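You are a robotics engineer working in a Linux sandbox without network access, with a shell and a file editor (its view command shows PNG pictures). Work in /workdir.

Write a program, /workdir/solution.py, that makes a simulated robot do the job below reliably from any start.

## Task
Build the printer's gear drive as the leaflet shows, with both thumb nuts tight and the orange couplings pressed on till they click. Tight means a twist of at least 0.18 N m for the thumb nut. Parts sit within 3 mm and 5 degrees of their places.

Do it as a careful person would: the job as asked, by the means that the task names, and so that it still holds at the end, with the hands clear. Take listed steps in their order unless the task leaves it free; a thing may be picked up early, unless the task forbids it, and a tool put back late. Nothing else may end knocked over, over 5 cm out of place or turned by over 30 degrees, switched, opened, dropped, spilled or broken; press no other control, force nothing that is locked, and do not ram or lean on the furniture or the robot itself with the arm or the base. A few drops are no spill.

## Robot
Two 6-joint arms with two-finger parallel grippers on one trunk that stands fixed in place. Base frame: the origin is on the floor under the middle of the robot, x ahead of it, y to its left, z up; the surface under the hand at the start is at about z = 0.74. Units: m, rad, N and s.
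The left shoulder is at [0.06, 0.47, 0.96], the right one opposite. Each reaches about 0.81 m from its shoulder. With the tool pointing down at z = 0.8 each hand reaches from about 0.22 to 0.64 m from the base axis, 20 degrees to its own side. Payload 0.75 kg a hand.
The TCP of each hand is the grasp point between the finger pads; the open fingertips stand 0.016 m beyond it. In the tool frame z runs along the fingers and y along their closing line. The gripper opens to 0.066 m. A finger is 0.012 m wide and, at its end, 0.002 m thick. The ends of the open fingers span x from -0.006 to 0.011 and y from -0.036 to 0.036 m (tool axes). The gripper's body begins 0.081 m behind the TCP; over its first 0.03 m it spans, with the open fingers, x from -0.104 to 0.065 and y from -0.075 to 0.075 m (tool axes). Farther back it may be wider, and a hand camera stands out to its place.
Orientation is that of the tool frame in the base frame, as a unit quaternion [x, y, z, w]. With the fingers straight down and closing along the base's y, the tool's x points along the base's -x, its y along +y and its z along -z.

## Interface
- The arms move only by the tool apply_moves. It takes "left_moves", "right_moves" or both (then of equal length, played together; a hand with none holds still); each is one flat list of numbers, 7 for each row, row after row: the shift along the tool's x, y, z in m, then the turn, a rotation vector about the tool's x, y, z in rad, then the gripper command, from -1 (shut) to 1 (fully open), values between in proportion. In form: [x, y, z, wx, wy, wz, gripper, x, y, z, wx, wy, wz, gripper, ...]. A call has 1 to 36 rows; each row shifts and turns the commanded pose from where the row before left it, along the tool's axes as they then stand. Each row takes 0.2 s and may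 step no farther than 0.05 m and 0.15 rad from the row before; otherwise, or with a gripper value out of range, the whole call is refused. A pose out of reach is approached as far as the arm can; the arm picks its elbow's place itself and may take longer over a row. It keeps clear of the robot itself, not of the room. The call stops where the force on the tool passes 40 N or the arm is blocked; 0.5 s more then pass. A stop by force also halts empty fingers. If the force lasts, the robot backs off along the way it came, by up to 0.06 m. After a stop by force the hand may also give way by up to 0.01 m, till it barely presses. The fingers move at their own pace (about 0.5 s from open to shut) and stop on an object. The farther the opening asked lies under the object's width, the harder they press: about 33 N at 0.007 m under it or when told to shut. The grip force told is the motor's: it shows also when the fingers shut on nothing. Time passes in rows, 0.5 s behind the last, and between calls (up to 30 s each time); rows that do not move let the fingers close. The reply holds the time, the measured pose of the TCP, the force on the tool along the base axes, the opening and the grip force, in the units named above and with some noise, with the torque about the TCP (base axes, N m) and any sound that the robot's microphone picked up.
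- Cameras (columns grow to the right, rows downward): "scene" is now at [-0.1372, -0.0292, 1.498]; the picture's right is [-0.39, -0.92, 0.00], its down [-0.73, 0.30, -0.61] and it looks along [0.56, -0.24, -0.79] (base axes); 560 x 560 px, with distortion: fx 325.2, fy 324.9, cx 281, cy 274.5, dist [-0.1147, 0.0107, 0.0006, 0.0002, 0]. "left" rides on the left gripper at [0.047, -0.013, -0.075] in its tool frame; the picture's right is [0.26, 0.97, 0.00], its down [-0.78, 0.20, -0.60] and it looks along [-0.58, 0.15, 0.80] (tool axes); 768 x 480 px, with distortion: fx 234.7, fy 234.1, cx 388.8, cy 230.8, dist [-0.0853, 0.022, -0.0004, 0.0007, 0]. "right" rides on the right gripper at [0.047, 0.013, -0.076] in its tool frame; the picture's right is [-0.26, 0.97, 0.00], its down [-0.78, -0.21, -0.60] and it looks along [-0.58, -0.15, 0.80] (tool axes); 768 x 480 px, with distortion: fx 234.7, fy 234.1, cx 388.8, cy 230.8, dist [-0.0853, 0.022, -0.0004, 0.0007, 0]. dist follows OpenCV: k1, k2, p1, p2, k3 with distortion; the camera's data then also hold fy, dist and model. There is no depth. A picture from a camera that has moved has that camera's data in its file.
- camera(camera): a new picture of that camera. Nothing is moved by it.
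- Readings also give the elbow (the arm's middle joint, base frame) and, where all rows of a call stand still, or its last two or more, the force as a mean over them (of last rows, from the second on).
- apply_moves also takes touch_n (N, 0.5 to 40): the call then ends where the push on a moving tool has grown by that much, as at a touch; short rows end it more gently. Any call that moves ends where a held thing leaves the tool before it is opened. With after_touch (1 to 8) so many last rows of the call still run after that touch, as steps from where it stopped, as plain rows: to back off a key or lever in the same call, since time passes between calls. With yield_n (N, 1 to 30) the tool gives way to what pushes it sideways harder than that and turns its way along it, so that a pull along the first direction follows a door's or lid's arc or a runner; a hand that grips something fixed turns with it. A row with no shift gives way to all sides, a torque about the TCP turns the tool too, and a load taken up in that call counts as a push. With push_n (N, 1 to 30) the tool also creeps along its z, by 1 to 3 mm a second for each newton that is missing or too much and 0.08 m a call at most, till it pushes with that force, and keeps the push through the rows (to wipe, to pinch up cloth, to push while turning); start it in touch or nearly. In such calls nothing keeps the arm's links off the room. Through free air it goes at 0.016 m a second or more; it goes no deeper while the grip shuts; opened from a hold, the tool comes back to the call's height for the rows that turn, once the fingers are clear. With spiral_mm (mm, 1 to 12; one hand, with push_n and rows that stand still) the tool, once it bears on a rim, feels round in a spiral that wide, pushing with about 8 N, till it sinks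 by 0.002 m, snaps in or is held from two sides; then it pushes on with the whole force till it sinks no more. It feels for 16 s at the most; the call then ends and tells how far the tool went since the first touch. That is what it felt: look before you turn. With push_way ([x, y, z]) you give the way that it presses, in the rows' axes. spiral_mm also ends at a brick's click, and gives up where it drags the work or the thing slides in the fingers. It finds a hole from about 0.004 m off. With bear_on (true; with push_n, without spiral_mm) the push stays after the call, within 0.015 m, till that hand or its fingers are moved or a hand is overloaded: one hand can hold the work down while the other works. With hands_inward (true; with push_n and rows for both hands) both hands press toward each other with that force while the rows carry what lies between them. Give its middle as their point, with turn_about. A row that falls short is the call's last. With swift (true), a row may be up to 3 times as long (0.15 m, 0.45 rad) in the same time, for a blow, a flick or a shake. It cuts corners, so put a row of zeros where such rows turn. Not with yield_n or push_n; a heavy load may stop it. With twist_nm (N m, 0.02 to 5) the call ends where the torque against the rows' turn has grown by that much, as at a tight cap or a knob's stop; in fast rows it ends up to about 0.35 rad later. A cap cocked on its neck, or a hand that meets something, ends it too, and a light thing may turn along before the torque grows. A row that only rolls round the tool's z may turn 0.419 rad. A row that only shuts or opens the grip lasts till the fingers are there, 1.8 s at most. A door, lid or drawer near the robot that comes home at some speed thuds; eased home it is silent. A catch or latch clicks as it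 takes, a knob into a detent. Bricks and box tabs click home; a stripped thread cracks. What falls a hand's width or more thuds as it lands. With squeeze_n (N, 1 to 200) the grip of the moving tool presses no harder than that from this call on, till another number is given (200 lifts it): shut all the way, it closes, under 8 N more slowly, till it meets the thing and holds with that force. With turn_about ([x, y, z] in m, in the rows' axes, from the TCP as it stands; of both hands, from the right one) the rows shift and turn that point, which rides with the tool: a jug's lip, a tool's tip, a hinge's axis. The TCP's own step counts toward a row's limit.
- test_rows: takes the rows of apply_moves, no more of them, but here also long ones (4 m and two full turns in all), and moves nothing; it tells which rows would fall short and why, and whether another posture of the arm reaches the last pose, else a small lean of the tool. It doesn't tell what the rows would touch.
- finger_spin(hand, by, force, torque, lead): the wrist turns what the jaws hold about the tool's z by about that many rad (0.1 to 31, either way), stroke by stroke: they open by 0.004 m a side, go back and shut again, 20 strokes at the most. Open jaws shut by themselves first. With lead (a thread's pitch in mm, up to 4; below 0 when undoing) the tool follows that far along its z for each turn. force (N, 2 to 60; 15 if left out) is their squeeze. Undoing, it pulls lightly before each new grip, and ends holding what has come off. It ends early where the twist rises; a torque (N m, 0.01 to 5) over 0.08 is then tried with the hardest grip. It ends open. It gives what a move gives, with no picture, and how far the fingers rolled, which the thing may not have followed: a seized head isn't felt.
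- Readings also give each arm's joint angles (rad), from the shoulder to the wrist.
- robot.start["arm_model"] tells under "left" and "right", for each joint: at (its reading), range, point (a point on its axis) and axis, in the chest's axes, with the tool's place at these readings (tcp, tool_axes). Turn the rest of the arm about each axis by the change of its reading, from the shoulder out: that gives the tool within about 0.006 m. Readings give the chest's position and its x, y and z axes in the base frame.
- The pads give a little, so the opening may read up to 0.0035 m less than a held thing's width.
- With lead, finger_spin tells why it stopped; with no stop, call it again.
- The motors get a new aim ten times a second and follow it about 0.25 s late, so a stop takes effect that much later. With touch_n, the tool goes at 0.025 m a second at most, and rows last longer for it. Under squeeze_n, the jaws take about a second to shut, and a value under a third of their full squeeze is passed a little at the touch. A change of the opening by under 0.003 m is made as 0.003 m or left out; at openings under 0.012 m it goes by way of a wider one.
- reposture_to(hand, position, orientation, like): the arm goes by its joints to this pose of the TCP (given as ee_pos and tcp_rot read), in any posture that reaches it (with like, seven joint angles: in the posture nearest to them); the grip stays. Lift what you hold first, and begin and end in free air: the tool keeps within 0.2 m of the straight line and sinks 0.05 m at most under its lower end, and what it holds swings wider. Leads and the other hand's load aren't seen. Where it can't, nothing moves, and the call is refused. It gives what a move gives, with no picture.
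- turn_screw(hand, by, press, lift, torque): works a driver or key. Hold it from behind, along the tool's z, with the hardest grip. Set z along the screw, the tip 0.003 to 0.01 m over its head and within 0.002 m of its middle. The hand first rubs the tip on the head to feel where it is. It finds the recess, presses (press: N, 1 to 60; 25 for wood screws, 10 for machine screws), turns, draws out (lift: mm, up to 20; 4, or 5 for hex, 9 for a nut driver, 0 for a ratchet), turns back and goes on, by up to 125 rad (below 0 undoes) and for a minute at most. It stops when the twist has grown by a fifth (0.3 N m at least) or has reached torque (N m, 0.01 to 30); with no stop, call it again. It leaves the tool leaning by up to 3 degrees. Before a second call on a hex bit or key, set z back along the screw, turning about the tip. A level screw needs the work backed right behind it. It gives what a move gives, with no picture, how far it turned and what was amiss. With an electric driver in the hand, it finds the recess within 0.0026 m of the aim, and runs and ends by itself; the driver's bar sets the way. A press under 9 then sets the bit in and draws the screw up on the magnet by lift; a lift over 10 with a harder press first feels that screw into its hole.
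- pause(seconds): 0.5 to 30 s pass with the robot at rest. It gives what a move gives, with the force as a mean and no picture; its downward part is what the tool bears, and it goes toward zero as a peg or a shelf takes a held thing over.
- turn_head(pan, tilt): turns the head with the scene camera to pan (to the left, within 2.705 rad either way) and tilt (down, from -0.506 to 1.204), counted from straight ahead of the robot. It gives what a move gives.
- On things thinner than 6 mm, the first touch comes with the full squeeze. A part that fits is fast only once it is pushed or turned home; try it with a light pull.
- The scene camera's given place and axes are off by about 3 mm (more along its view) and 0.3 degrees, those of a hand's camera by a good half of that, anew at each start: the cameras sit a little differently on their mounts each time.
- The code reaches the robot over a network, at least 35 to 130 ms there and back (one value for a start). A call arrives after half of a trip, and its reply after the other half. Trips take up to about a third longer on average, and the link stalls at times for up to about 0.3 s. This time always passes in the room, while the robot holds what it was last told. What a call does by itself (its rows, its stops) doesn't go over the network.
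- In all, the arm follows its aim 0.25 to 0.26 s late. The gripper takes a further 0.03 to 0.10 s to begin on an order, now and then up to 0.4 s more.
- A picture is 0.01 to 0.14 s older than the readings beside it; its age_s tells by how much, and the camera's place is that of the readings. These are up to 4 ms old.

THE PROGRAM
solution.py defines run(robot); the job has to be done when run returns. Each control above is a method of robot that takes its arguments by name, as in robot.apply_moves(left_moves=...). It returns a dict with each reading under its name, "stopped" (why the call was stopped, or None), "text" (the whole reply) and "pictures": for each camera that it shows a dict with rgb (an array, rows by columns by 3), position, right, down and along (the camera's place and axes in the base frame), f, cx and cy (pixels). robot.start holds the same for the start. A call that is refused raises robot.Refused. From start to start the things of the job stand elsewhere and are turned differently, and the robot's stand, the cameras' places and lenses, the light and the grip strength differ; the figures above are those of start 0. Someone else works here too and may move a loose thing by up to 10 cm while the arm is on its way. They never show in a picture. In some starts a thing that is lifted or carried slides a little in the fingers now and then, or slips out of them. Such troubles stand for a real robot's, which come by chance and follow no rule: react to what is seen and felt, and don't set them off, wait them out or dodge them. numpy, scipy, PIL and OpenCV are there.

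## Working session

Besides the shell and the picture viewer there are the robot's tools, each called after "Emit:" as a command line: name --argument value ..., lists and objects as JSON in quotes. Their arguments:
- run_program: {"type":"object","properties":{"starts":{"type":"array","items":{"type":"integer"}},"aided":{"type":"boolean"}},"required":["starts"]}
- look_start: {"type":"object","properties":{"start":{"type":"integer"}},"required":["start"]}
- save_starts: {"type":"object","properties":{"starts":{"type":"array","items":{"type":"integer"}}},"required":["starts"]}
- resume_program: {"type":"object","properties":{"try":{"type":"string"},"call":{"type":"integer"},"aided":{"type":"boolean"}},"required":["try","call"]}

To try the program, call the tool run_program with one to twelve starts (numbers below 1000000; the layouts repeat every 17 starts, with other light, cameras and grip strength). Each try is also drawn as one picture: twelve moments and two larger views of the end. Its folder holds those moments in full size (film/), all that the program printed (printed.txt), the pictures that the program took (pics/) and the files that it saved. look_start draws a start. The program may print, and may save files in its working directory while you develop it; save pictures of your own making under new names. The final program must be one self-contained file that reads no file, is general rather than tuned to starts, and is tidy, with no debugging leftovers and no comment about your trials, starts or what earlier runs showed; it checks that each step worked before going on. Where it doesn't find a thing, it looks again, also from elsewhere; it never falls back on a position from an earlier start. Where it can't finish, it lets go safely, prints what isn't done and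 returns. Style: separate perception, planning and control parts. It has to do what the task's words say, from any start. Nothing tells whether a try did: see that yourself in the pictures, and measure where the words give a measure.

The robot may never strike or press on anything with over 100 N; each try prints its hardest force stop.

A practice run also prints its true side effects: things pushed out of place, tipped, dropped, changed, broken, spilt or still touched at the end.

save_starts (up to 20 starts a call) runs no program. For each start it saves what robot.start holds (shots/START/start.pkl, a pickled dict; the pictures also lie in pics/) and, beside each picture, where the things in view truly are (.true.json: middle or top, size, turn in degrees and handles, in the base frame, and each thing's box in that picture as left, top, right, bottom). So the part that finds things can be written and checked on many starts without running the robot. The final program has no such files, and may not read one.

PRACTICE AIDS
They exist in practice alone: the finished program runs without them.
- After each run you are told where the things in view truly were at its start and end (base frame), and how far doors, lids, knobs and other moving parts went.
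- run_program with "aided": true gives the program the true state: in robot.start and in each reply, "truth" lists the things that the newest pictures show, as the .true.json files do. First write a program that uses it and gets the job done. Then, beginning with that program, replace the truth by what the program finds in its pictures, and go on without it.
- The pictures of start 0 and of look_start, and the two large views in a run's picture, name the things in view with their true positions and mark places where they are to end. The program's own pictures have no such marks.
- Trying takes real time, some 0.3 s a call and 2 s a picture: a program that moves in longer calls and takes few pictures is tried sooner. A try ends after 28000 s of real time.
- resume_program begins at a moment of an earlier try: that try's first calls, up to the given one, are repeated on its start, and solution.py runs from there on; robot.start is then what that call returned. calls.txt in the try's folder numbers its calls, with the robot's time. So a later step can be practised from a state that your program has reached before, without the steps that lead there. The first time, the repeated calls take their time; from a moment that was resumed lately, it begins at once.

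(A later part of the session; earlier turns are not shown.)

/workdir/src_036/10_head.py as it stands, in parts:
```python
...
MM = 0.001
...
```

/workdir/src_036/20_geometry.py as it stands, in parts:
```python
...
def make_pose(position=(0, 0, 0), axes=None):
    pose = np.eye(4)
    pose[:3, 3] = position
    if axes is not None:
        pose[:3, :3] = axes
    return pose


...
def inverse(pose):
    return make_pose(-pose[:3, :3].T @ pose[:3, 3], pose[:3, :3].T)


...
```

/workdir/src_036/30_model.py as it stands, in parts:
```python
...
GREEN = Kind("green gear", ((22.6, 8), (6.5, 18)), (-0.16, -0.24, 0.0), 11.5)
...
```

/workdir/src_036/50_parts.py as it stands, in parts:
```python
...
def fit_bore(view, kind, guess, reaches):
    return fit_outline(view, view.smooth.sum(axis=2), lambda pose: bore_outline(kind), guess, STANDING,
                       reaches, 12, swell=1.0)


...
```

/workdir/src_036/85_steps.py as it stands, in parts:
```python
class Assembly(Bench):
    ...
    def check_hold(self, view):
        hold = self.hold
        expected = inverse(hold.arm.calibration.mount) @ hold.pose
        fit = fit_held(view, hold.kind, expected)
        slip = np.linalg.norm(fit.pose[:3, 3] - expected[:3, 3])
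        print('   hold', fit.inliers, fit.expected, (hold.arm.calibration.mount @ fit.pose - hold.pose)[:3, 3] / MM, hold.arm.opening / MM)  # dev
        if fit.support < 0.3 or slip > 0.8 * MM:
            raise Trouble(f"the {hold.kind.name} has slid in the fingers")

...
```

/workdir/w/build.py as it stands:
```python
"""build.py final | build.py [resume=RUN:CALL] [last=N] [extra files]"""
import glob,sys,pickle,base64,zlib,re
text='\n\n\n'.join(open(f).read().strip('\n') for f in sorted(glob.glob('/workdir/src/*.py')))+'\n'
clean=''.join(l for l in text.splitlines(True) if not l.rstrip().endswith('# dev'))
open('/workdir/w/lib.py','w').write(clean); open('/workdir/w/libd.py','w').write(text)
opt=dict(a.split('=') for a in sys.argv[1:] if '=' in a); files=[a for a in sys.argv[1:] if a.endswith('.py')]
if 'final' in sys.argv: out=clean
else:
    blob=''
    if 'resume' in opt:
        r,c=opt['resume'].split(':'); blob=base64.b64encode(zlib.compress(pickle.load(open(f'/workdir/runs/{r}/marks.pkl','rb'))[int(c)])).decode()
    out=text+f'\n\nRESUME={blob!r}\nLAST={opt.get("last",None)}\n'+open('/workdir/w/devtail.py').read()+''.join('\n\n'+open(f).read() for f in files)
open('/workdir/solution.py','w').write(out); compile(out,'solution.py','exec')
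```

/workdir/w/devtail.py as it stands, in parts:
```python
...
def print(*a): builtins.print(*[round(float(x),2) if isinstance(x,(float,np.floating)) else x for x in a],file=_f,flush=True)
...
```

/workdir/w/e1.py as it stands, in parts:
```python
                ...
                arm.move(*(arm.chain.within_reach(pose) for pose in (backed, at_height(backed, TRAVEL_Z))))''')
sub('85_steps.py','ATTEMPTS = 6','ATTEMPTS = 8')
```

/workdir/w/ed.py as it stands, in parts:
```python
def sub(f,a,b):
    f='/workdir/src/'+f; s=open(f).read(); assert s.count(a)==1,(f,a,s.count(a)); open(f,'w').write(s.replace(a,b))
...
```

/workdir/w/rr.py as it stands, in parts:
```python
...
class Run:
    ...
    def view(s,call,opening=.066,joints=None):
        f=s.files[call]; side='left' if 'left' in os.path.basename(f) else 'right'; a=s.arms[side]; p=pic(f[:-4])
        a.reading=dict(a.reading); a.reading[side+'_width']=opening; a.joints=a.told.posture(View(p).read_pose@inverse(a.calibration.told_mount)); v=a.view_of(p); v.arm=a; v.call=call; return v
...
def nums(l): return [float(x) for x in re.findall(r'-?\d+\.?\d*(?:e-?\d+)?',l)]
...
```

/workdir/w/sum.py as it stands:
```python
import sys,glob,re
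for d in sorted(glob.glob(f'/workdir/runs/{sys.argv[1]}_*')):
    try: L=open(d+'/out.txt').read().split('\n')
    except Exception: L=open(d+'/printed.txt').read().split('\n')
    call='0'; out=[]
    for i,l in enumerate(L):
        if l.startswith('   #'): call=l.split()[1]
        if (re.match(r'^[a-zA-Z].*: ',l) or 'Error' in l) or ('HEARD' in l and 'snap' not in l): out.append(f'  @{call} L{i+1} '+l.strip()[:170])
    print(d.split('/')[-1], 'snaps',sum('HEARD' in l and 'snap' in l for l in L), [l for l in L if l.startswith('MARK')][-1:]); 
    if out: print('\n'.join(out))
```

```bash
cd /workdir/w; cat rr.py | head -30; cat > tr.py <<'E'
from rr import *
import sys
def surveys(r):
    cs=sorted(r.files); side=['left' in r.files[c].split('/')[-1] for c in cs]; out=[]
    for i in range(20,len(cs)-13):
        if all(side[i:i+5]) and not any(side[i+5:i+14]) and cs[i+4]-cs[i]<=10 and cs[i+13]-cs[i+5]<=20: out.append(cs[i-4:i+1])
    return out
if __name__=='__main__':
    for n in sys.argv[1:]: print(n,surveys(Run(n)))
E
python3 tr.py 036_start20011 036_start20013 036_start20014 036_start20017 036_start20018 036_start20019 036_start20022
```

```text
import sys,re; sys.path.insert(0,'/workdir/w')
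from off import *
KN={k.name:k for k in KINDS}; SN={s.name:s for s in ALL_SEATS}
class Run:
    def __init__(s,name):
        s.d=f'/workdir/runs/{name}'; s.marks={k:pickle.loads(v) for k,v in pickle.load(open(s.d+'/marks.pkl','rb')).items()}; s.n=int(name.split('start')[1])
        s.lines=open(s.d+'/out.txt').read().split('\n'); st=s.marks[max(s.marks)]; s.arms={}
        fs=sorted([f for f in glob.glob(s.d+'/pics/*.png') if not os.path.basename(f).startswith('000')],key=lambda f:int(os.path.basename(f).split('_')[0])); cs=[int(l.split()[1]) for l in s.lines if l.startswith('   #')]; s.files=dict(zip(cs[::-1],fs[::-1]))
        for side in('left','right'):
            a=arm_for(s.n,side)
            for k,v in st['arms'][side]['cal'].items(): setattr(a.calibration,k,v)
            a.calibration.adopt(a.calibration.values); s.arms[side]=a
    def view(s,call,opening=.066,joints=None):
        f=s.files[call]; side='left' if 'left' in os.path.basename(f) else 'right'; a=s.arms[side]; p=pic(f[:-4])
        a.reading=dict(a.reading); a.reading[side+'_width']=opening; a.joints=a.told.posture(View(p).read_pose@inverse(a.calibration.told_mount)); v=a.view_of(p); v.arm=a; v.call=call; return v
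    def plate(s,call):
        k=min([m for m in s.marks if m>=call]+[max(s.marks)]); return s.marks[k]['layout']['plate']
def nums(l): return [float(x) for x in re.findall(r'-?\d+\.?\d*(?:e-?\d+)?',l)]
def picks(r):
    out=[]
    for i,l in enumerate(r.lines):
        if l.startswith(' pick'):
            blk=[]
            for m in r.lines[i+1:]:
                if not m.startswith('  '): break
                blk.append(m)
            kind=[k for k in KINDS if k.name in l][0]; out.append((l.split()[1],kind,np.array(nums(l)[:2])*MM,[int(m.split()[1]) for m in blk if m.startswith('   #')],blk))
    return outTraceback (most recent call last):
  File "/workdir/w/tr.py", line 9, in <module>
    for n in sys.argv[1:]: print(n,surveys(Run(n)))
                                           ~~~^^^
  File "/workdir/w/rr.py", line 6, in __init__
    s.d=f'/workdir/runs/{name}'; s.marks={k:pickle.loads(v) for k,v in pickle.load(open(s.d+'/marks.pkl','rb')).items()}; s.n=int(name.split('start')[1])
                                                                                   ~~~~^^^^^^^^^^^^^^^^^^^^^^^
FileNotFoundError: [Errno 2] No such file or directory: '/workdir/runs/036_start20011/marks.pkl'
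```

```bash
cd /workdir/w; cat > tr.py <<'E'
import sys,glob,os,cv2,numpy as np
def files(name):
    fs=[f for f in glob.glob(f'/workdir/runs/{name}/pics/*.png') if not os.path.basename(f).startswith('000')]
    return dict(sorted((int(os.path.basename(f).split('_')[0]),f) for f in fs))
def surveys(F):
    cs=list(F); side=['left' in F[c].split('/')[-1] for c in cs]; out=[]
    for i in range(20,len(cs)-13):
        if all(side[i:i+5]) and not any(side[i+5:i+14]): out.append(cs[i-4:i+1])
    return out
if __name__=='__main__':
    for n in sys.argv[1:]: print(n,surveys(files(n)))
E
python3 tr.py 036_start20011 036_start20013 036_start20014 036_start20017 036_start20018 036_start20019 036_start20022
```

```text
036_start20011 [[214, 228, 235, 240, 274]]
036_start20013 [[559, 561, 563, 573, 582]]
036_start20014 [[309, 311, 319, 324, 343], [376, 378, 384, 389, 406], [470, 474, 481, 495, 501], [988, 1014, 1017, 1026, 1051]]
036_start20017 [[359, 363, 380, 382, 389], [800, 813, 822, 826, 854]]
036_start20018 [[186, 191, 209, 211, 218], [453, 467, 476, 480, 517]]
036_start20019 [[316, 329, 336, 340, 350], [731, 745, 754, 758, 776]]
036_start20022 [[399, 416, 418, 420, 448]]
```

```bash
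cd /workdir/w; python3 - <<'E'
from tr import *
L=[('036_start20011',235),('036_start20011',240),('036_start20013',563),('036_start20013',573),('036_start20014',1017),('036_start20014',1026),('036_start20017',822),('036_start20017',826),('036_start20018',476),('036_start20018',480),('036_start20022',418),('036_start20022',420)]
ims=[]
for n,c in L:
    im=cv2.imread(files(n)[c])[90:350,200:580].copy(); cv2.putText(im,f'{n[-5:]}:{c}',(4,18),0,.6,(0,0,255),2); ims.append(im)
cv2.imwrite('a.png',np.vstack([np.hstack(ims[i:i+4]) for i in range(0,12,4)]))
E
```

```text
(no output)
```

View /workdir/w/a.png

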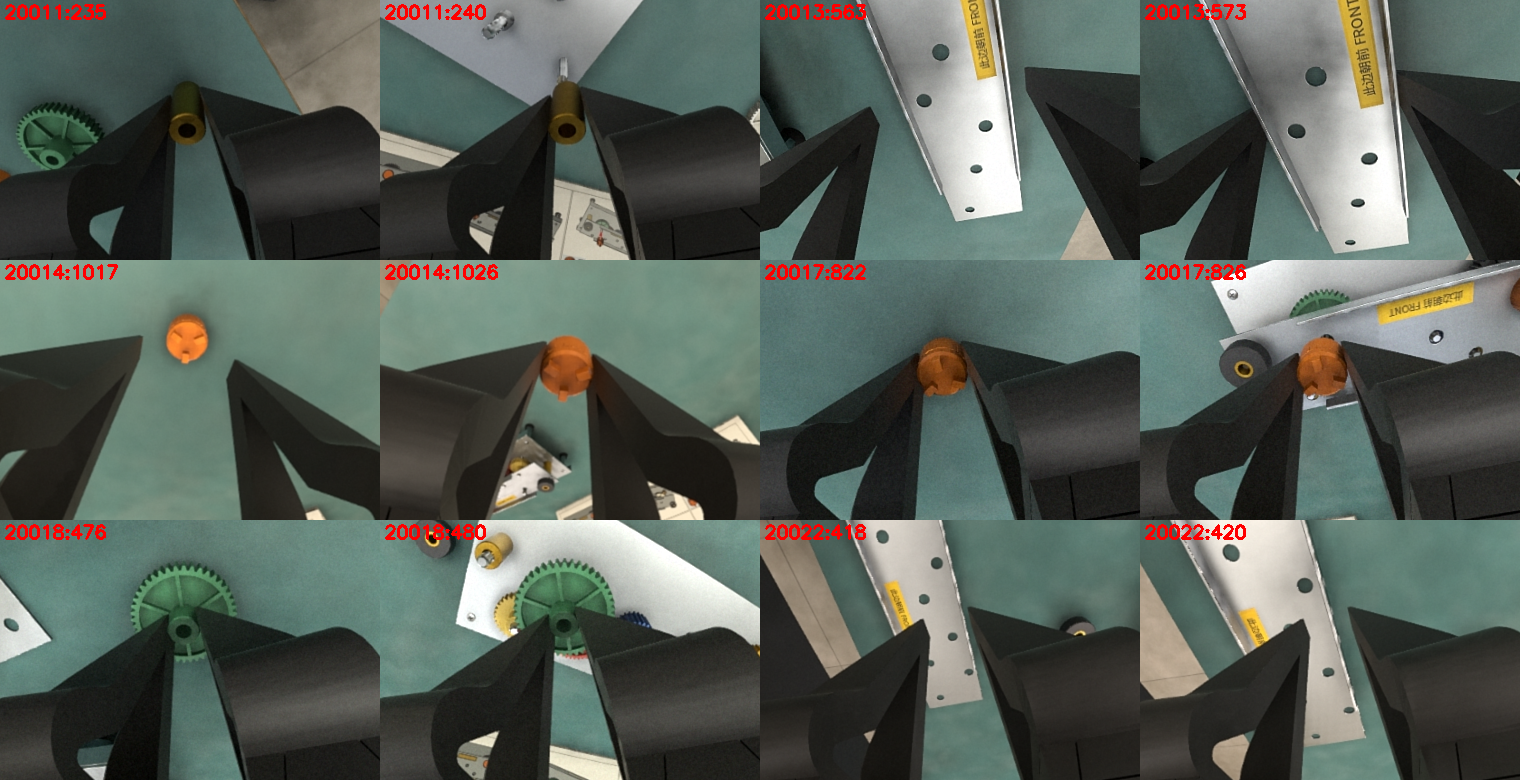

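```bash
cd /workdir; cat > w/x_quiet.py <<'E'
def dev_look(a,top): pass
def dev_nut(a,nut): pass
E
python3 w/build.py w/x_quiet.py
```

```text
(no output)
```

Emit:
run_program --starts '[20011,20013,20017,20018,20022]'

```text
start 20011: the program ran to its end; ended at 1050 s after 802 calls; force stops 0; side effects: none; picture: runs/037_start20011/film.png
truly, at the start (base frame, m): drive plate middle [0.504, -0.17, 0.778], turned 76.0 degrees; white double gear middle [0.503, 0.038, 0.753], turned 4.0 degrees; black drum gear middle [0.492, -0.401, 0.749], turned -3.0 degrees; yellow idler gear middle [0.484, 0.146, 0.749], turned 104.0 degrees; tall blue gear middle [0.279, -0.16, 0.753], turned 130.0 degrees; red double gear middle [0.606, -0.37, 0.753], turned -100.0 degrees; green fuser gear middle [0.348, 0.021, 0.749], turned -155.0 degrees; yellow idler gear middle [0.466, -0.483, 0.749], turned 59.0 degrees; gear cover middle [0.367, -0.171, 0.745], turned -95.0 degrees; brass spacer middle [0.432, 0.105, 0.755], turned -48.0 degrees; brass spacer middle [0.415, -0.405, 0.755], turned -71.0 degrees; thumb nut middle [0.665, 0.093, 0.747], turned 150.0 degrees; drive coupling middle [0.412, 0.011, 0.749], turned -171.0 degrees; thumb nut middle [0.413, -0.508, 0.747], turned -85.0 degrees; drive coupling middle [0.339, -0.351, 0.749], turned 26.0 degrees
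truly, at the end (base frame, m): drive plate middle [0.477, -0.277, 0.778], turned 77.0 degrees; white double gear middle [0.462, -0.345, 0.789], turned -32.0 degrees; yellow idler gear middle [0.476, -0.187, 0.794], turned 16.0 degrees; red double gear middle [0.473, -0.228, 0.789], turned -72.0 degrees; yellow idler gear middle [0.457, -0.285, 0.794], turned 101.0 degrees; gear cover middle [0.478, -0.277, 0.809], turned 77.0 degrees; brass spacer middle [0.516, -0.17, 0.789], turned -75.0 degrees; thumb nut middle [0.439, -0.384, 0.813], turned 27.0 degrees; drive coupling middle [0.504, -0.212, 0.816], turned 123.0 degrees; thumb nut middle [0.515, -0.17, 0.813], turned -117.0 degrees; drive coupling middle [0.481, -0.316, 0.816], turned -10.0 degrees

start 20013: the program ran to its end; ended at 1063 s after 863 calls; force stops 0; side effects: none; picture: runs/037_start20013/film.png
truly, at the start (base frame, m): drive plate middle [0.5, -0.205, 0.778], turned -94.0 degrees; white double gear middle [0.613, 0.074, 0.753], turned 56.0 degrees; black drum gear middle [0.615, -0.203, 0.749], turned -104.0 degrees; yellow idler gear middle [0.376, 0.131, 0.749], turned 58.0 degrees; tall blue gear middle [0.562, -0.468, 0.753], turned 56.0 degrees; red double gear middle [0.467, -0.393, 0.753], turned 118.0 degrees; green fuser gear middle [0.524, 0.055, 0.749], turned -160.0 degrees; yellow idler gear middle [0.321, -0.519, 0.749], turned -158.0 degrees; gear cover middle [0.348, -0.173, 0.745], turned -78.0 degrees; brass spacer middle [0.337, 0.264, 0.755], turned 52.0 degrees; brass spacer middle [0.625, -0.263, 0.755], turned 59.0 degrees; thumb nut middle [0.63, -0.07, 0.747], turned 164.0 degrees; drive coupling middle [0.434, 0.216, 0.749],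 turned 52.0 degrees; thumb nut middle [0.518, -0.528, 0.747], turned 148.0 degrees; drive coupling middle [0.4, -0.44, 0.749], turned -169.0 degrees
truly, at the end (base frame, m): drive plate middle [0.493, -0.253, 0.778], turned -90.0 degrees; white double gear middle [0.493, -0.183, 0.789], turned 22.0 degrees; black drum gear middle [0.481, -0.215, 0.794], turned -94.0 degrees; green fuser gear middle [0.483, -0.322, 0.794], turned 147.0 degrees; gear cover middle [0.494, -0.252, 0.809], turned -90.0 degrees; brass spacer middle [0.506, -0.14, 0.789], turned 18.0 degrees; thumb nut middle [0.481, -0.366, 0.813], turned 81.0 degrees; drive coupling middle [0.483, -0.322, 0.816], turned -31.0 degrees; thumb nut middle [0.506, -0.14, 0.813], turned 135.0 degrees; drive coupling middle [0.481, -0.215, 0.816], turned -171.0 degrees; gear chart middle [0.72, -0.584, 0.816], turned -103.0 degrees

start 20017: the program ran to its end; ended at 1040 s after 834 calls; force stops 0; side effects: none; picture: runs/037_start20017/film.png
truly, at the start (base frame, m): drive plate middle [0.494, -0.223, 0.778], turned -100.0 degrees; white double gear middle [0.554, 0.116, 0.753], turned 89.0 degrees; black drum gear middle [0.634, -0.44, 0.749], turned -3.0 degrees; yellow idler gear middle [0.526, 0.187, 0.749], turned -47.0 degrees; tall blue gear middle [0.547, -0.47, 0.753], turned 124.0 degrees; red double gear middle [0.592, -0.587, 0.753], turned -46.0 degrees; green fuser gear middle [0.417, 0.03, 0.749], turned 152.0 degrees; yellow idler gear middle [0.56, -0.403, 0.749], turned -88.0 degrees; gear cover middle [0.328, -0.148, 0.745], turned -93.0 degrees; brass spacer middle [0.493, -0.033, 0.755], turned 151.0 degrees; brass spacer middle [0.43, -0.425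, 0.755], turned 64.0 degrees; thumb nut middle [0.311, 0.087, 0.747], turned -99.0 degrees; drive coupling middle [0.405, 0.1, 0.749], turned 11.0 degrees; thumb nut middle [0.468, -0.525, 0.747], turned -145.0 degrees; drive coupling middle [0.505, -0.622, 0.749], turned 0.0 degrees
truly, at the end (base frame, m): drive plate middle [0.473, -0.237, 0.778], turned -105.0 degrees; white double gear middle [0.491, -0.169, 0.789], turned 28.0 degrees; black drum gear middle [0.471, -0.198, 0.794], turned 17.0 degrees; green fuser gear middle [0.445, -0.301, 0.794], turned 123.0 degrees; gear cover middle [0.473, -0.237, 0.809], turned -105.0 degrees; brass spacer middle [0.432, -0.343, 0.789], turned 134.0 degrees; brass spacer middle [0.514, -0.131, 0.789], turned 93.0 degrees; thumb nut middle [0.432, -0.343, 0.813], turned 147.0 degrees; drive coupling middle [0.445, -0.301, 0.816], turned -75.0 degrees; thumb nut middle [0.514, -0.131, 0.813], turned -178.0 degrees; drive coupling middle [0.471, -0.198, 0.815], turned 5.0 degrees; gear chart middle [0.768, -0.576, 0.816], turned -101.0 degrees

start 20018: the program ran to its end; ended at 1338 s after 978 calls; force stops 0; side effects: none; picture: runs/037_start20018/film.png
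truly, at the start (base frame, m): drive plate middle [0.414, -0.101, 0.778], turned -87.0 degrees; white double gear middle [0.314, 0.209, 0.753], turned 132.0 degrees; black drum gear middle [0.275, -0.465, 0.749], turned 0.0 degrees; yellow idler gear middle [0.514, 0.045, 0.749], turned 37.0 degrees; tall blue gear middle [0.507, -0.093, 0.753], turned 157.0 degrees; red double gear middle [0.259, -0.331, 0.753], turned 3.0 degrees; green fuser gear middle [0.411, 0.118, 0.749], turned 75.0 degrees; yellow idler gear middle [0.431, -0.343, 0.749], turned -157.0 degrees; gear cover middle [0.243, -0.146, 0.745], turned -83.0 degrees; brass spacer middle [0.326, 0.044, 0.755], turned 119.0 degrees; brass spacer middle [0.313, -0.393, 0.755], turned -162.0 degrees; drive coupling middle [0.329, 0.306, 0.749], turned 107.0 degrees; thumb nut middle [0.376, -0.296, 0.747], turned 180.0 degrees; drive coupling middle [0.41, -0.448, 0.749], turned 93.0 degrees; leaflet middle [0.679, -0.084, 0.873], turned -89.0 degrees
truly, at the end (base frame, m): drive plate middle [0.37, -0.137, 0.778], turned -92.0 degrees; white double gear middle [0.371, -0.066, 0.789], turned -141.0 degrees; black drum gear middle [0.359, -0.099, 0.794], turned 59.0 degrees; yellow idler gear middle [0.388, -0.225, 0.794], turned -48.0 degrees; red double gear middle [0.383, -0.184, 0.789], turned 16.0 degrees; green fuser gear middle [0.356, -0.205, 0.794], turned 110.0 degrees; gear cover middle [0.369, -0.136, 0.809], turned -92.0 degrees; brass spacer middle [0.353, -0.249, 0.789], turned -141.0 degrees; thumb nut middle [0.354, -0.249, 0.813], turned -105.0 degrees; drive coupling middle [0.357, -0.205, 0.816], turned 24.0 degrees; thumb nut middle [0.386, -0.024, 0.813], turned -96.0 degrees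; drive coupling middle [0.359, -0.099, 0.815], turned 86.0 degrees; gear chart middle [0.662, -0.497, 0.816], turned -97.0 degrees

start 20022: the program ran to its end; ended at 1069 s after 772 calls; force stops 0; side effects: none; picture: runs/037_start20022/film.png
truly, at the start (base frame, m): drive plate middle [0.499, -0.271, 0.778], turned 90.0 degrees; white double gear middle [0.299, 0.098, 0.753], turned -46.0 degrees; black drum gear middle [0.39, -0.59, 0.749], turned 161.0 degrees; yellow idler gear middle [0.411, 0.186, 0.749], turned -158.0 degrees; tall blue gear middle [0.38, -0.311, 0.753], turned -34.0 degrees; red double gear middle [0.276, -0.391, 0.753], turned 149.0 degrees; green fuser gear middle [0.377, -0.115, 0.749], turned 112.0 degrees; yellow idler gear middle [0.505, -0.479, 0.749], turned -144.0 degrees; gear cover middle [0.257, -0.197, 0.745], turned -85.0 degrees; brass spacer middle [0.348, 0.194, 0.755], turned -17.0 degrees; brass spacer middle [0.323, -0.318, 0.755], turned 53.0 degrees; thumb nut middle [0.375, -0.251, 0.747], turned 124.0 degrees; drive coupling middle [0.364, 0.035, 0.749], turned 178.0 degrees; thumb nut middle [0.471, -0.536, 0.747], turned -164.0 degrees; drive coupling middle [0.474, -0.588, 0.749], turned -10.0 degrees
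truly, at the end (base frame, m): drive plate middle [0.497, -0.27, 0.778], turned 90.0 degrees; white double gear middle [0.497, -0.34, 0.789], turned -55.0 degrees; yellow idler gear middle [0.476, -0.183, 0.794], turned 104.0 degrees; tall blue gear middle [0.495, -0.259, 0.789], turned -33.0 degrees; red double gear middle [0.482, -0.223, 0.789], turned 148.0 degrees; yellow idler gear middle [0.479, -0.283, 0.794], turned -94.0 degrees; gear cover middle [0.497, -0.27, 0.809], turned 90.0 degrees; brass spacer middle [0.509, -0.157, 0.789], turned -69.0 degrees; thumb nut middle [0.509, -0.157, 0.813], turned 64.0 degrees; drive coupling middle [0.509, -0.307, 0.816], turned 118.0 degrees; thumb nut middle [0.484, -0.383, 0.813], turned -148.0 degrees; drive coupling middle [0.508, -0.201, 0.815], turned 7.0 degrees; leaflet middle [0.727, -0.2, 0.873], turned -88.0 degrees; gear chart middle [0.754, -0.617, 0.816], turned -102.0 degrees
```

```bash
cd /workdir; python3 w/sum.py 037
```

```text
037_start20011 snaps 2 ['MARK 802']
037_start20013 snaps 2 ['MARK 863']
037_start20017 snaps 2 ['MARK 834']
  @758 L550 coupling of the green gear: the orange coupling is not where it was seen
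037_start20018 snaps 2 ['MARK 978']
  @461 L342 cover: the right arm stopped in row 4 (right hand): the held thing left the tool; the commanded pose is now the measured one
  @502 L369 cover: the cover is not where it should be
  @888 L635 coupling of the green gear: the orange coupling has slid in the fingers
037_start20022 snaps 2 ['MARK 772']
  @303 L223 outer yellow gear: the yellow gear is not where it was seen
```

```bash
cd /workdir; sed -n 332,400p runs/037_start20018/out.txt | grep -v "^   #" | cut -c1-170; sed -n 452,464p runs/037_start20018/calls.txt; echo; sed -n 393,412p runs/036_start20022/calls.txt
```

```text
   put [ 297.22 -290.66] [ 0.46 -0.12 -0.29] [-4.6 -3.4  1.8] 1.5
 take cover right [ 268.83 -290.53] CoverGrip(turn=3.141592653589793, edge=0, lean=0.0, sway=0.0) 539.8
   cover 162 162 [-0.76  1.57  0.   -0.    0.01  5.4 ]
   cover 139 144 [ 0.02  0.42  0.   -0.    0.01 -0.04]
   at [-0.27 -0.44 -0.69 -3.33  2.28  0.06] [-0.5 -1.6 -6.4]
   shut 55.4
   cover 134 141 [-1.31  1.46  0.64 -0.4   2.75 -1.76]
cover: the right arm stopped in row 4 (right hand): the held thing left the tool; the commanded pose is now the measured one
TROUBLE 560.6
   plate 300 304 [ 0.21 -0.67 -0.52  4.98 -0.44 14.04]
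   plate 268 271 [-0.53  0.35  0.14 -3.   -0.46 -1.06]
layout [ 371.69 -131.65] -92.26 cover (array([ 268., -288.]), np.float64(-84.0)) 4 parts, least weight 0.14 mat [ 0.16 -0.68  0.6   0.48]
cover 616.9
 take cover right [ 268. -288.] CoverGrip(turn=3.141592653589793, edge=0, lean=0.0, sway=0.0) 616.9
   cover 157 158 [-0.18  2.04  0.   -0.    0.01 10.61]
   cover 8 141 [  0.63   1.15  -0.     0.    -0.   -25.3 ]
cover: the cover is not where it should be
TROUBLE 624.9
   plate 278 294 [  0.21  -0.57  -0.75   7.94  -0.08 -39.11]
   plate 268 270 [-0.34  0.17  0.18 -1.96 -2.24 -0.78]
layout [ 371.61 -131.88] -92.29 cover (array([ 268., -208.]), np.float64(-84.0)) 4 parts, least weight 0.25 mat [ 0.16 -0.68  0.6   0.48]
cover 683.6
 take cover right [ 268. -208.] CoverGrip(turn=0, edge=-1, lean=np.float64(0.0), sway=np.float64(-0.22689280275926285)) 683.6
   cover 50 51 [-2.04  2.27  0.    0.   -0.    9.24]
   cover 56 58 [ 0.06  0.08  0.   -0.   -0.   -2.16]
   at [ 0.36  0.5  -0.    1.13 -2.7   2.65] [0.  0.6 4.7]
   shut 2.7
   put [ 247.   -295.94] [-0.77 -0.54 -0.52] [2.5 1.5 6.5] 2.6
 take cover right [ 271.41 -288.65] CoverGrip(turn=3.141592653589793, edge=0, lean=0.0, sway=0.0) 708.4
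452 550.3 s apply_moves
453 550.5 s camera
454 551.3 s apply_moves
455 552.2 s apply_moves
456 553.1 s apply_moves
457 553.9 s apply_moves
458 554.9 s apply_moves
459 555.8 s apply_moves
460 557.3 s apply_moves
461 557.5 s camera
462 558.6 s apply_moves
463 560.6 s apply_moves
464 561.5 s apply_moves

393 480.3 s apply_moves
394 481.1 s apply_moves
395 482.0 s apply_moves
396 482.9 s apply_moves
397 484.1 s apply_moves
398 485.2 s apply_moves
399 486.1 s apply_moves
400 486.9 s apply_moves
401 488.4 s apply_moves
402 492.2 s apply_moves
403 496.3 s apply_moves
404 496.5 s camera
405 500.1 s apply_moves
406 500.4 s camera
407 502.7 s apply_moves
408 502.8 s camera
409 505.3 s apply_moves
410 505.5 s camera
411 508.2 s apply_moves
412 508.3 s camera
```

```bash
cd /workdir/w; python3 - <<'E'
from rr import *
import tr,collections
D=collections.defaultdict(list)
for d in sorted(glob.glob('/workdir/runs/03[0457]_*')):
    L=open(d+'/out.txt').read().split('\n')
    for i,l in enumerate(L):
        if l.startswith(' pick'): k=l.split()[2]
        if l.startswith('   hold '):
            n=nums(l); D[k].append((round(n[0]/max(n[1],1),2),round(float(np.hypot(n[2],n[3])),2),'slid' in L[i+1]))
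for k,v in D.items():
    ok=sorted(x[:2] for x in v if not x[2]); print(k,len(ok),ok[:5],'maxslip',max(x[1] for x in ok),'| slid',[x[:2] for x in v if x[2]])
r=Run('037_start20018'); r.files=tr.files('036_start20018')
a=r.arms['right']; v=r.view(476,.0115); w=r.view(480,.0115)
g=inverse(a.calibration.mount)@make_pose(np.array([3.5,0,27.1])*MM,np.diag([-1.,1,-1]))
f=fit_bore(v,GREEN,g,(6,3,2,2)); print(f.inliers,f.expected,(a.calibration.mount@f.pose)[:3,3]/MM)
for re_ in ((3,2,2),(4,3,2,2),(6,3,2,2)):
    h=fit_bore(w,GREEN,f.pose,re_); print(re_,h.inliers,h.expected,(a.calibration.mount@h.pose-a.calibration.mount@f.pose)[:3,3]/MM)
ims=[cv2.resize(cv2.imread(r.files[c])[130:240,330:440],None,fx=4,fy=4,interpolation=cv2.INTER_CUBIC) for c in (476,480)]
cv2.imwrite('a.png',np.hstack(ims))
E
```

```text
brass 83 [(0.88, 0.01), (0.89, 0.01), (0.89, 0.01), (0.89, 0.01), (0.89, 0.02)] maxslip 0.35 | slid [(1.0, 1.36), (0.94, 1.11)]
blue 42 [(0.86, 0.05), (0.87, 0.02), (0.87, 0.03), (0.88, 0.01), (0.89, 0.06)] maxslip 0.08 | slid [(0.95, 1.38)]
red 41 [(0.83, 0.07), (0.85, 0.04), (0.9, 0.01), (0.9, 0.02), (0.9, 0.05)] maxslip 0.11 | slid []
white 43 [(0.83, 0.02), (0.86, 0.02), (0.86, 0.05), (0.86, 0.06), (0.87, 0.01)] maxslip 0.11 | slid []
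yellow 93 [(0.83, 0.02), (0.83, 0.07), (0.86, 0.01), (0.87, 0.01), (0.87, 0.07)] maxslip 0.18 | slid [(0.9, 1.98)]
green 45 [(0.87, 0.01), (0.89, 0.02), (0.9, 0.01), (0.9, 0.02), (0.9, 0.03)] maxslip 0.63 | slid [(0.83, 1.89)]
black 46 [(0.73, 0.08), (0.85, 0.09), (0.86, 0.05), (0.87, 0.02), (0.88, 0.04)] maxslip 0.76 | slid []
thumb 83 [(0.71, 0.12), (0.79, 0.08), (0.79, 0.51), (0.83, 0.03), (0.88, 0.02)] maxslip 0.51 | slid [(0.29, 0.78), (1.0, 0.84)]
orange 86 [(0.61, 0.13), (0.62, 0.18), (0.63, 0.15), (0.63, 0.16), (0.64, 0.22)] maxslip 0.75 | slid [(0.85, 0.9), (0.59, 1.31), (0.64, 0.94), (0.91, 0.81), (0.77, 0.87)]
18 19 [ 2.27 -0.61 27.1 ]
(3, 2, 2) 7 20 [ 0.15  0.33 -0.  ]
(4, 3, 2, 2) 20 22 [2.48 0.77 0.  ]
(6, 3, 2, 2) 19 20 [2.48 0.76 0.  ]
```

View /workdir/w/a.png

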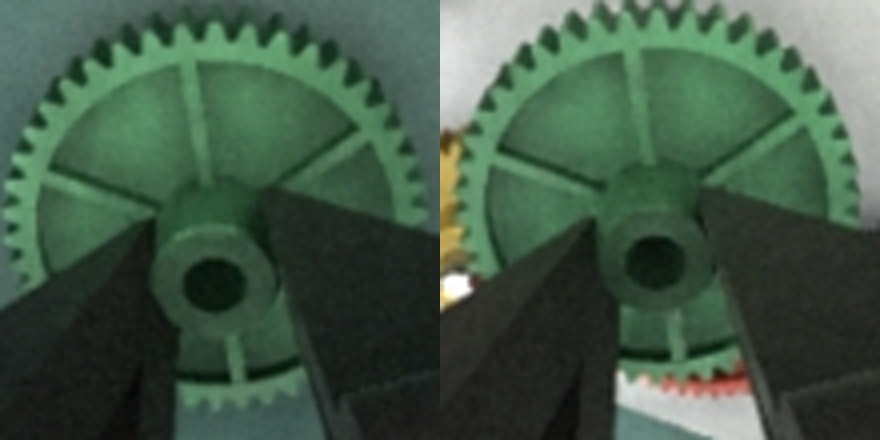

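```bash
cd /workdir/w; python3 - <<'E'
from ed import *
sub('85_steps.py','if fit.support < 0.3 or slip > 0.8 * MM:','if fit.support < 0.45 or slip > 0.8 * MM:')
E
cd ..; ls -lt w/*.png | awk '{print $5,$7,$8,$9}' | tail -30; ls -d runs/00[0-4]*; ls pics | head
```

```text
414554 25 23:25 w/a.png
929444 25 13:09 w/b.png
514104 25 13:08 w/m101.png
761900 25 13:08 w/m110.png
35471 25 11:43 w/003_start11.png
37314 25 11:43 w/003_start0.png
1258523 25 11:31 w/leaf.png
2197869 25 11:31 w/m2.png
2607338 25 11:31 w/m1.png
2475428 25 11:31 w/m0.png
runs/002_start0
runs/003_start0
runs/003_start11
runs/004_start0
runs/004_start11
```

View /workdir/w/leaf.png

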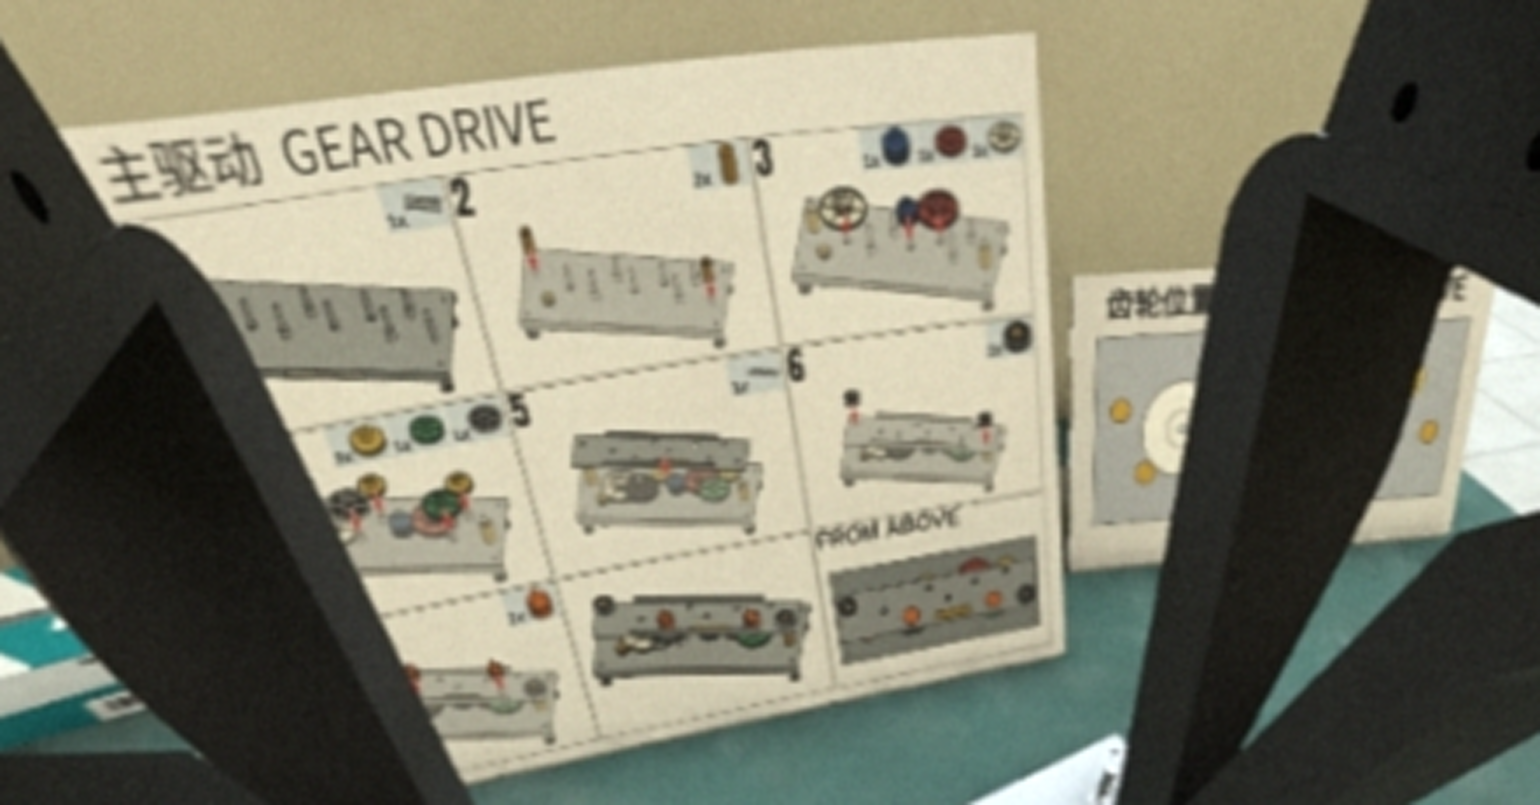

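```bash
cd /workdir && python3 w/build.py final && diff solution.py w/final_036.py; wc solution.py; python3 -m pyflakes solution.py 2>/dev/null; python3 -c "import ast;ast.parse(open('solution.py').read())"; grep -n "open(\|np.load\|pickle\|imwrite\|truth" solution.py
```

```text
2097c2097
<         if fit.support < 0.45 or slip > 0.8 * MM:
---
>         if fit.support < 0.3 or slip > 0.8 * MM:
  2383  13604 113748 solution.py
1388:def way_into_the_open(layout, rim, hand):
1390:    def in_the_open(shift):
1399:    if in_the_open(np.zeros(3)):
1402:    return min([shift for shift in shifts if in_the_open(shift)][:60], key=cost, default=np.zeros(3))
1852:        shift = way_into_the_open(self.layout, transform(arm.pose @ hold.pose, rim),
```

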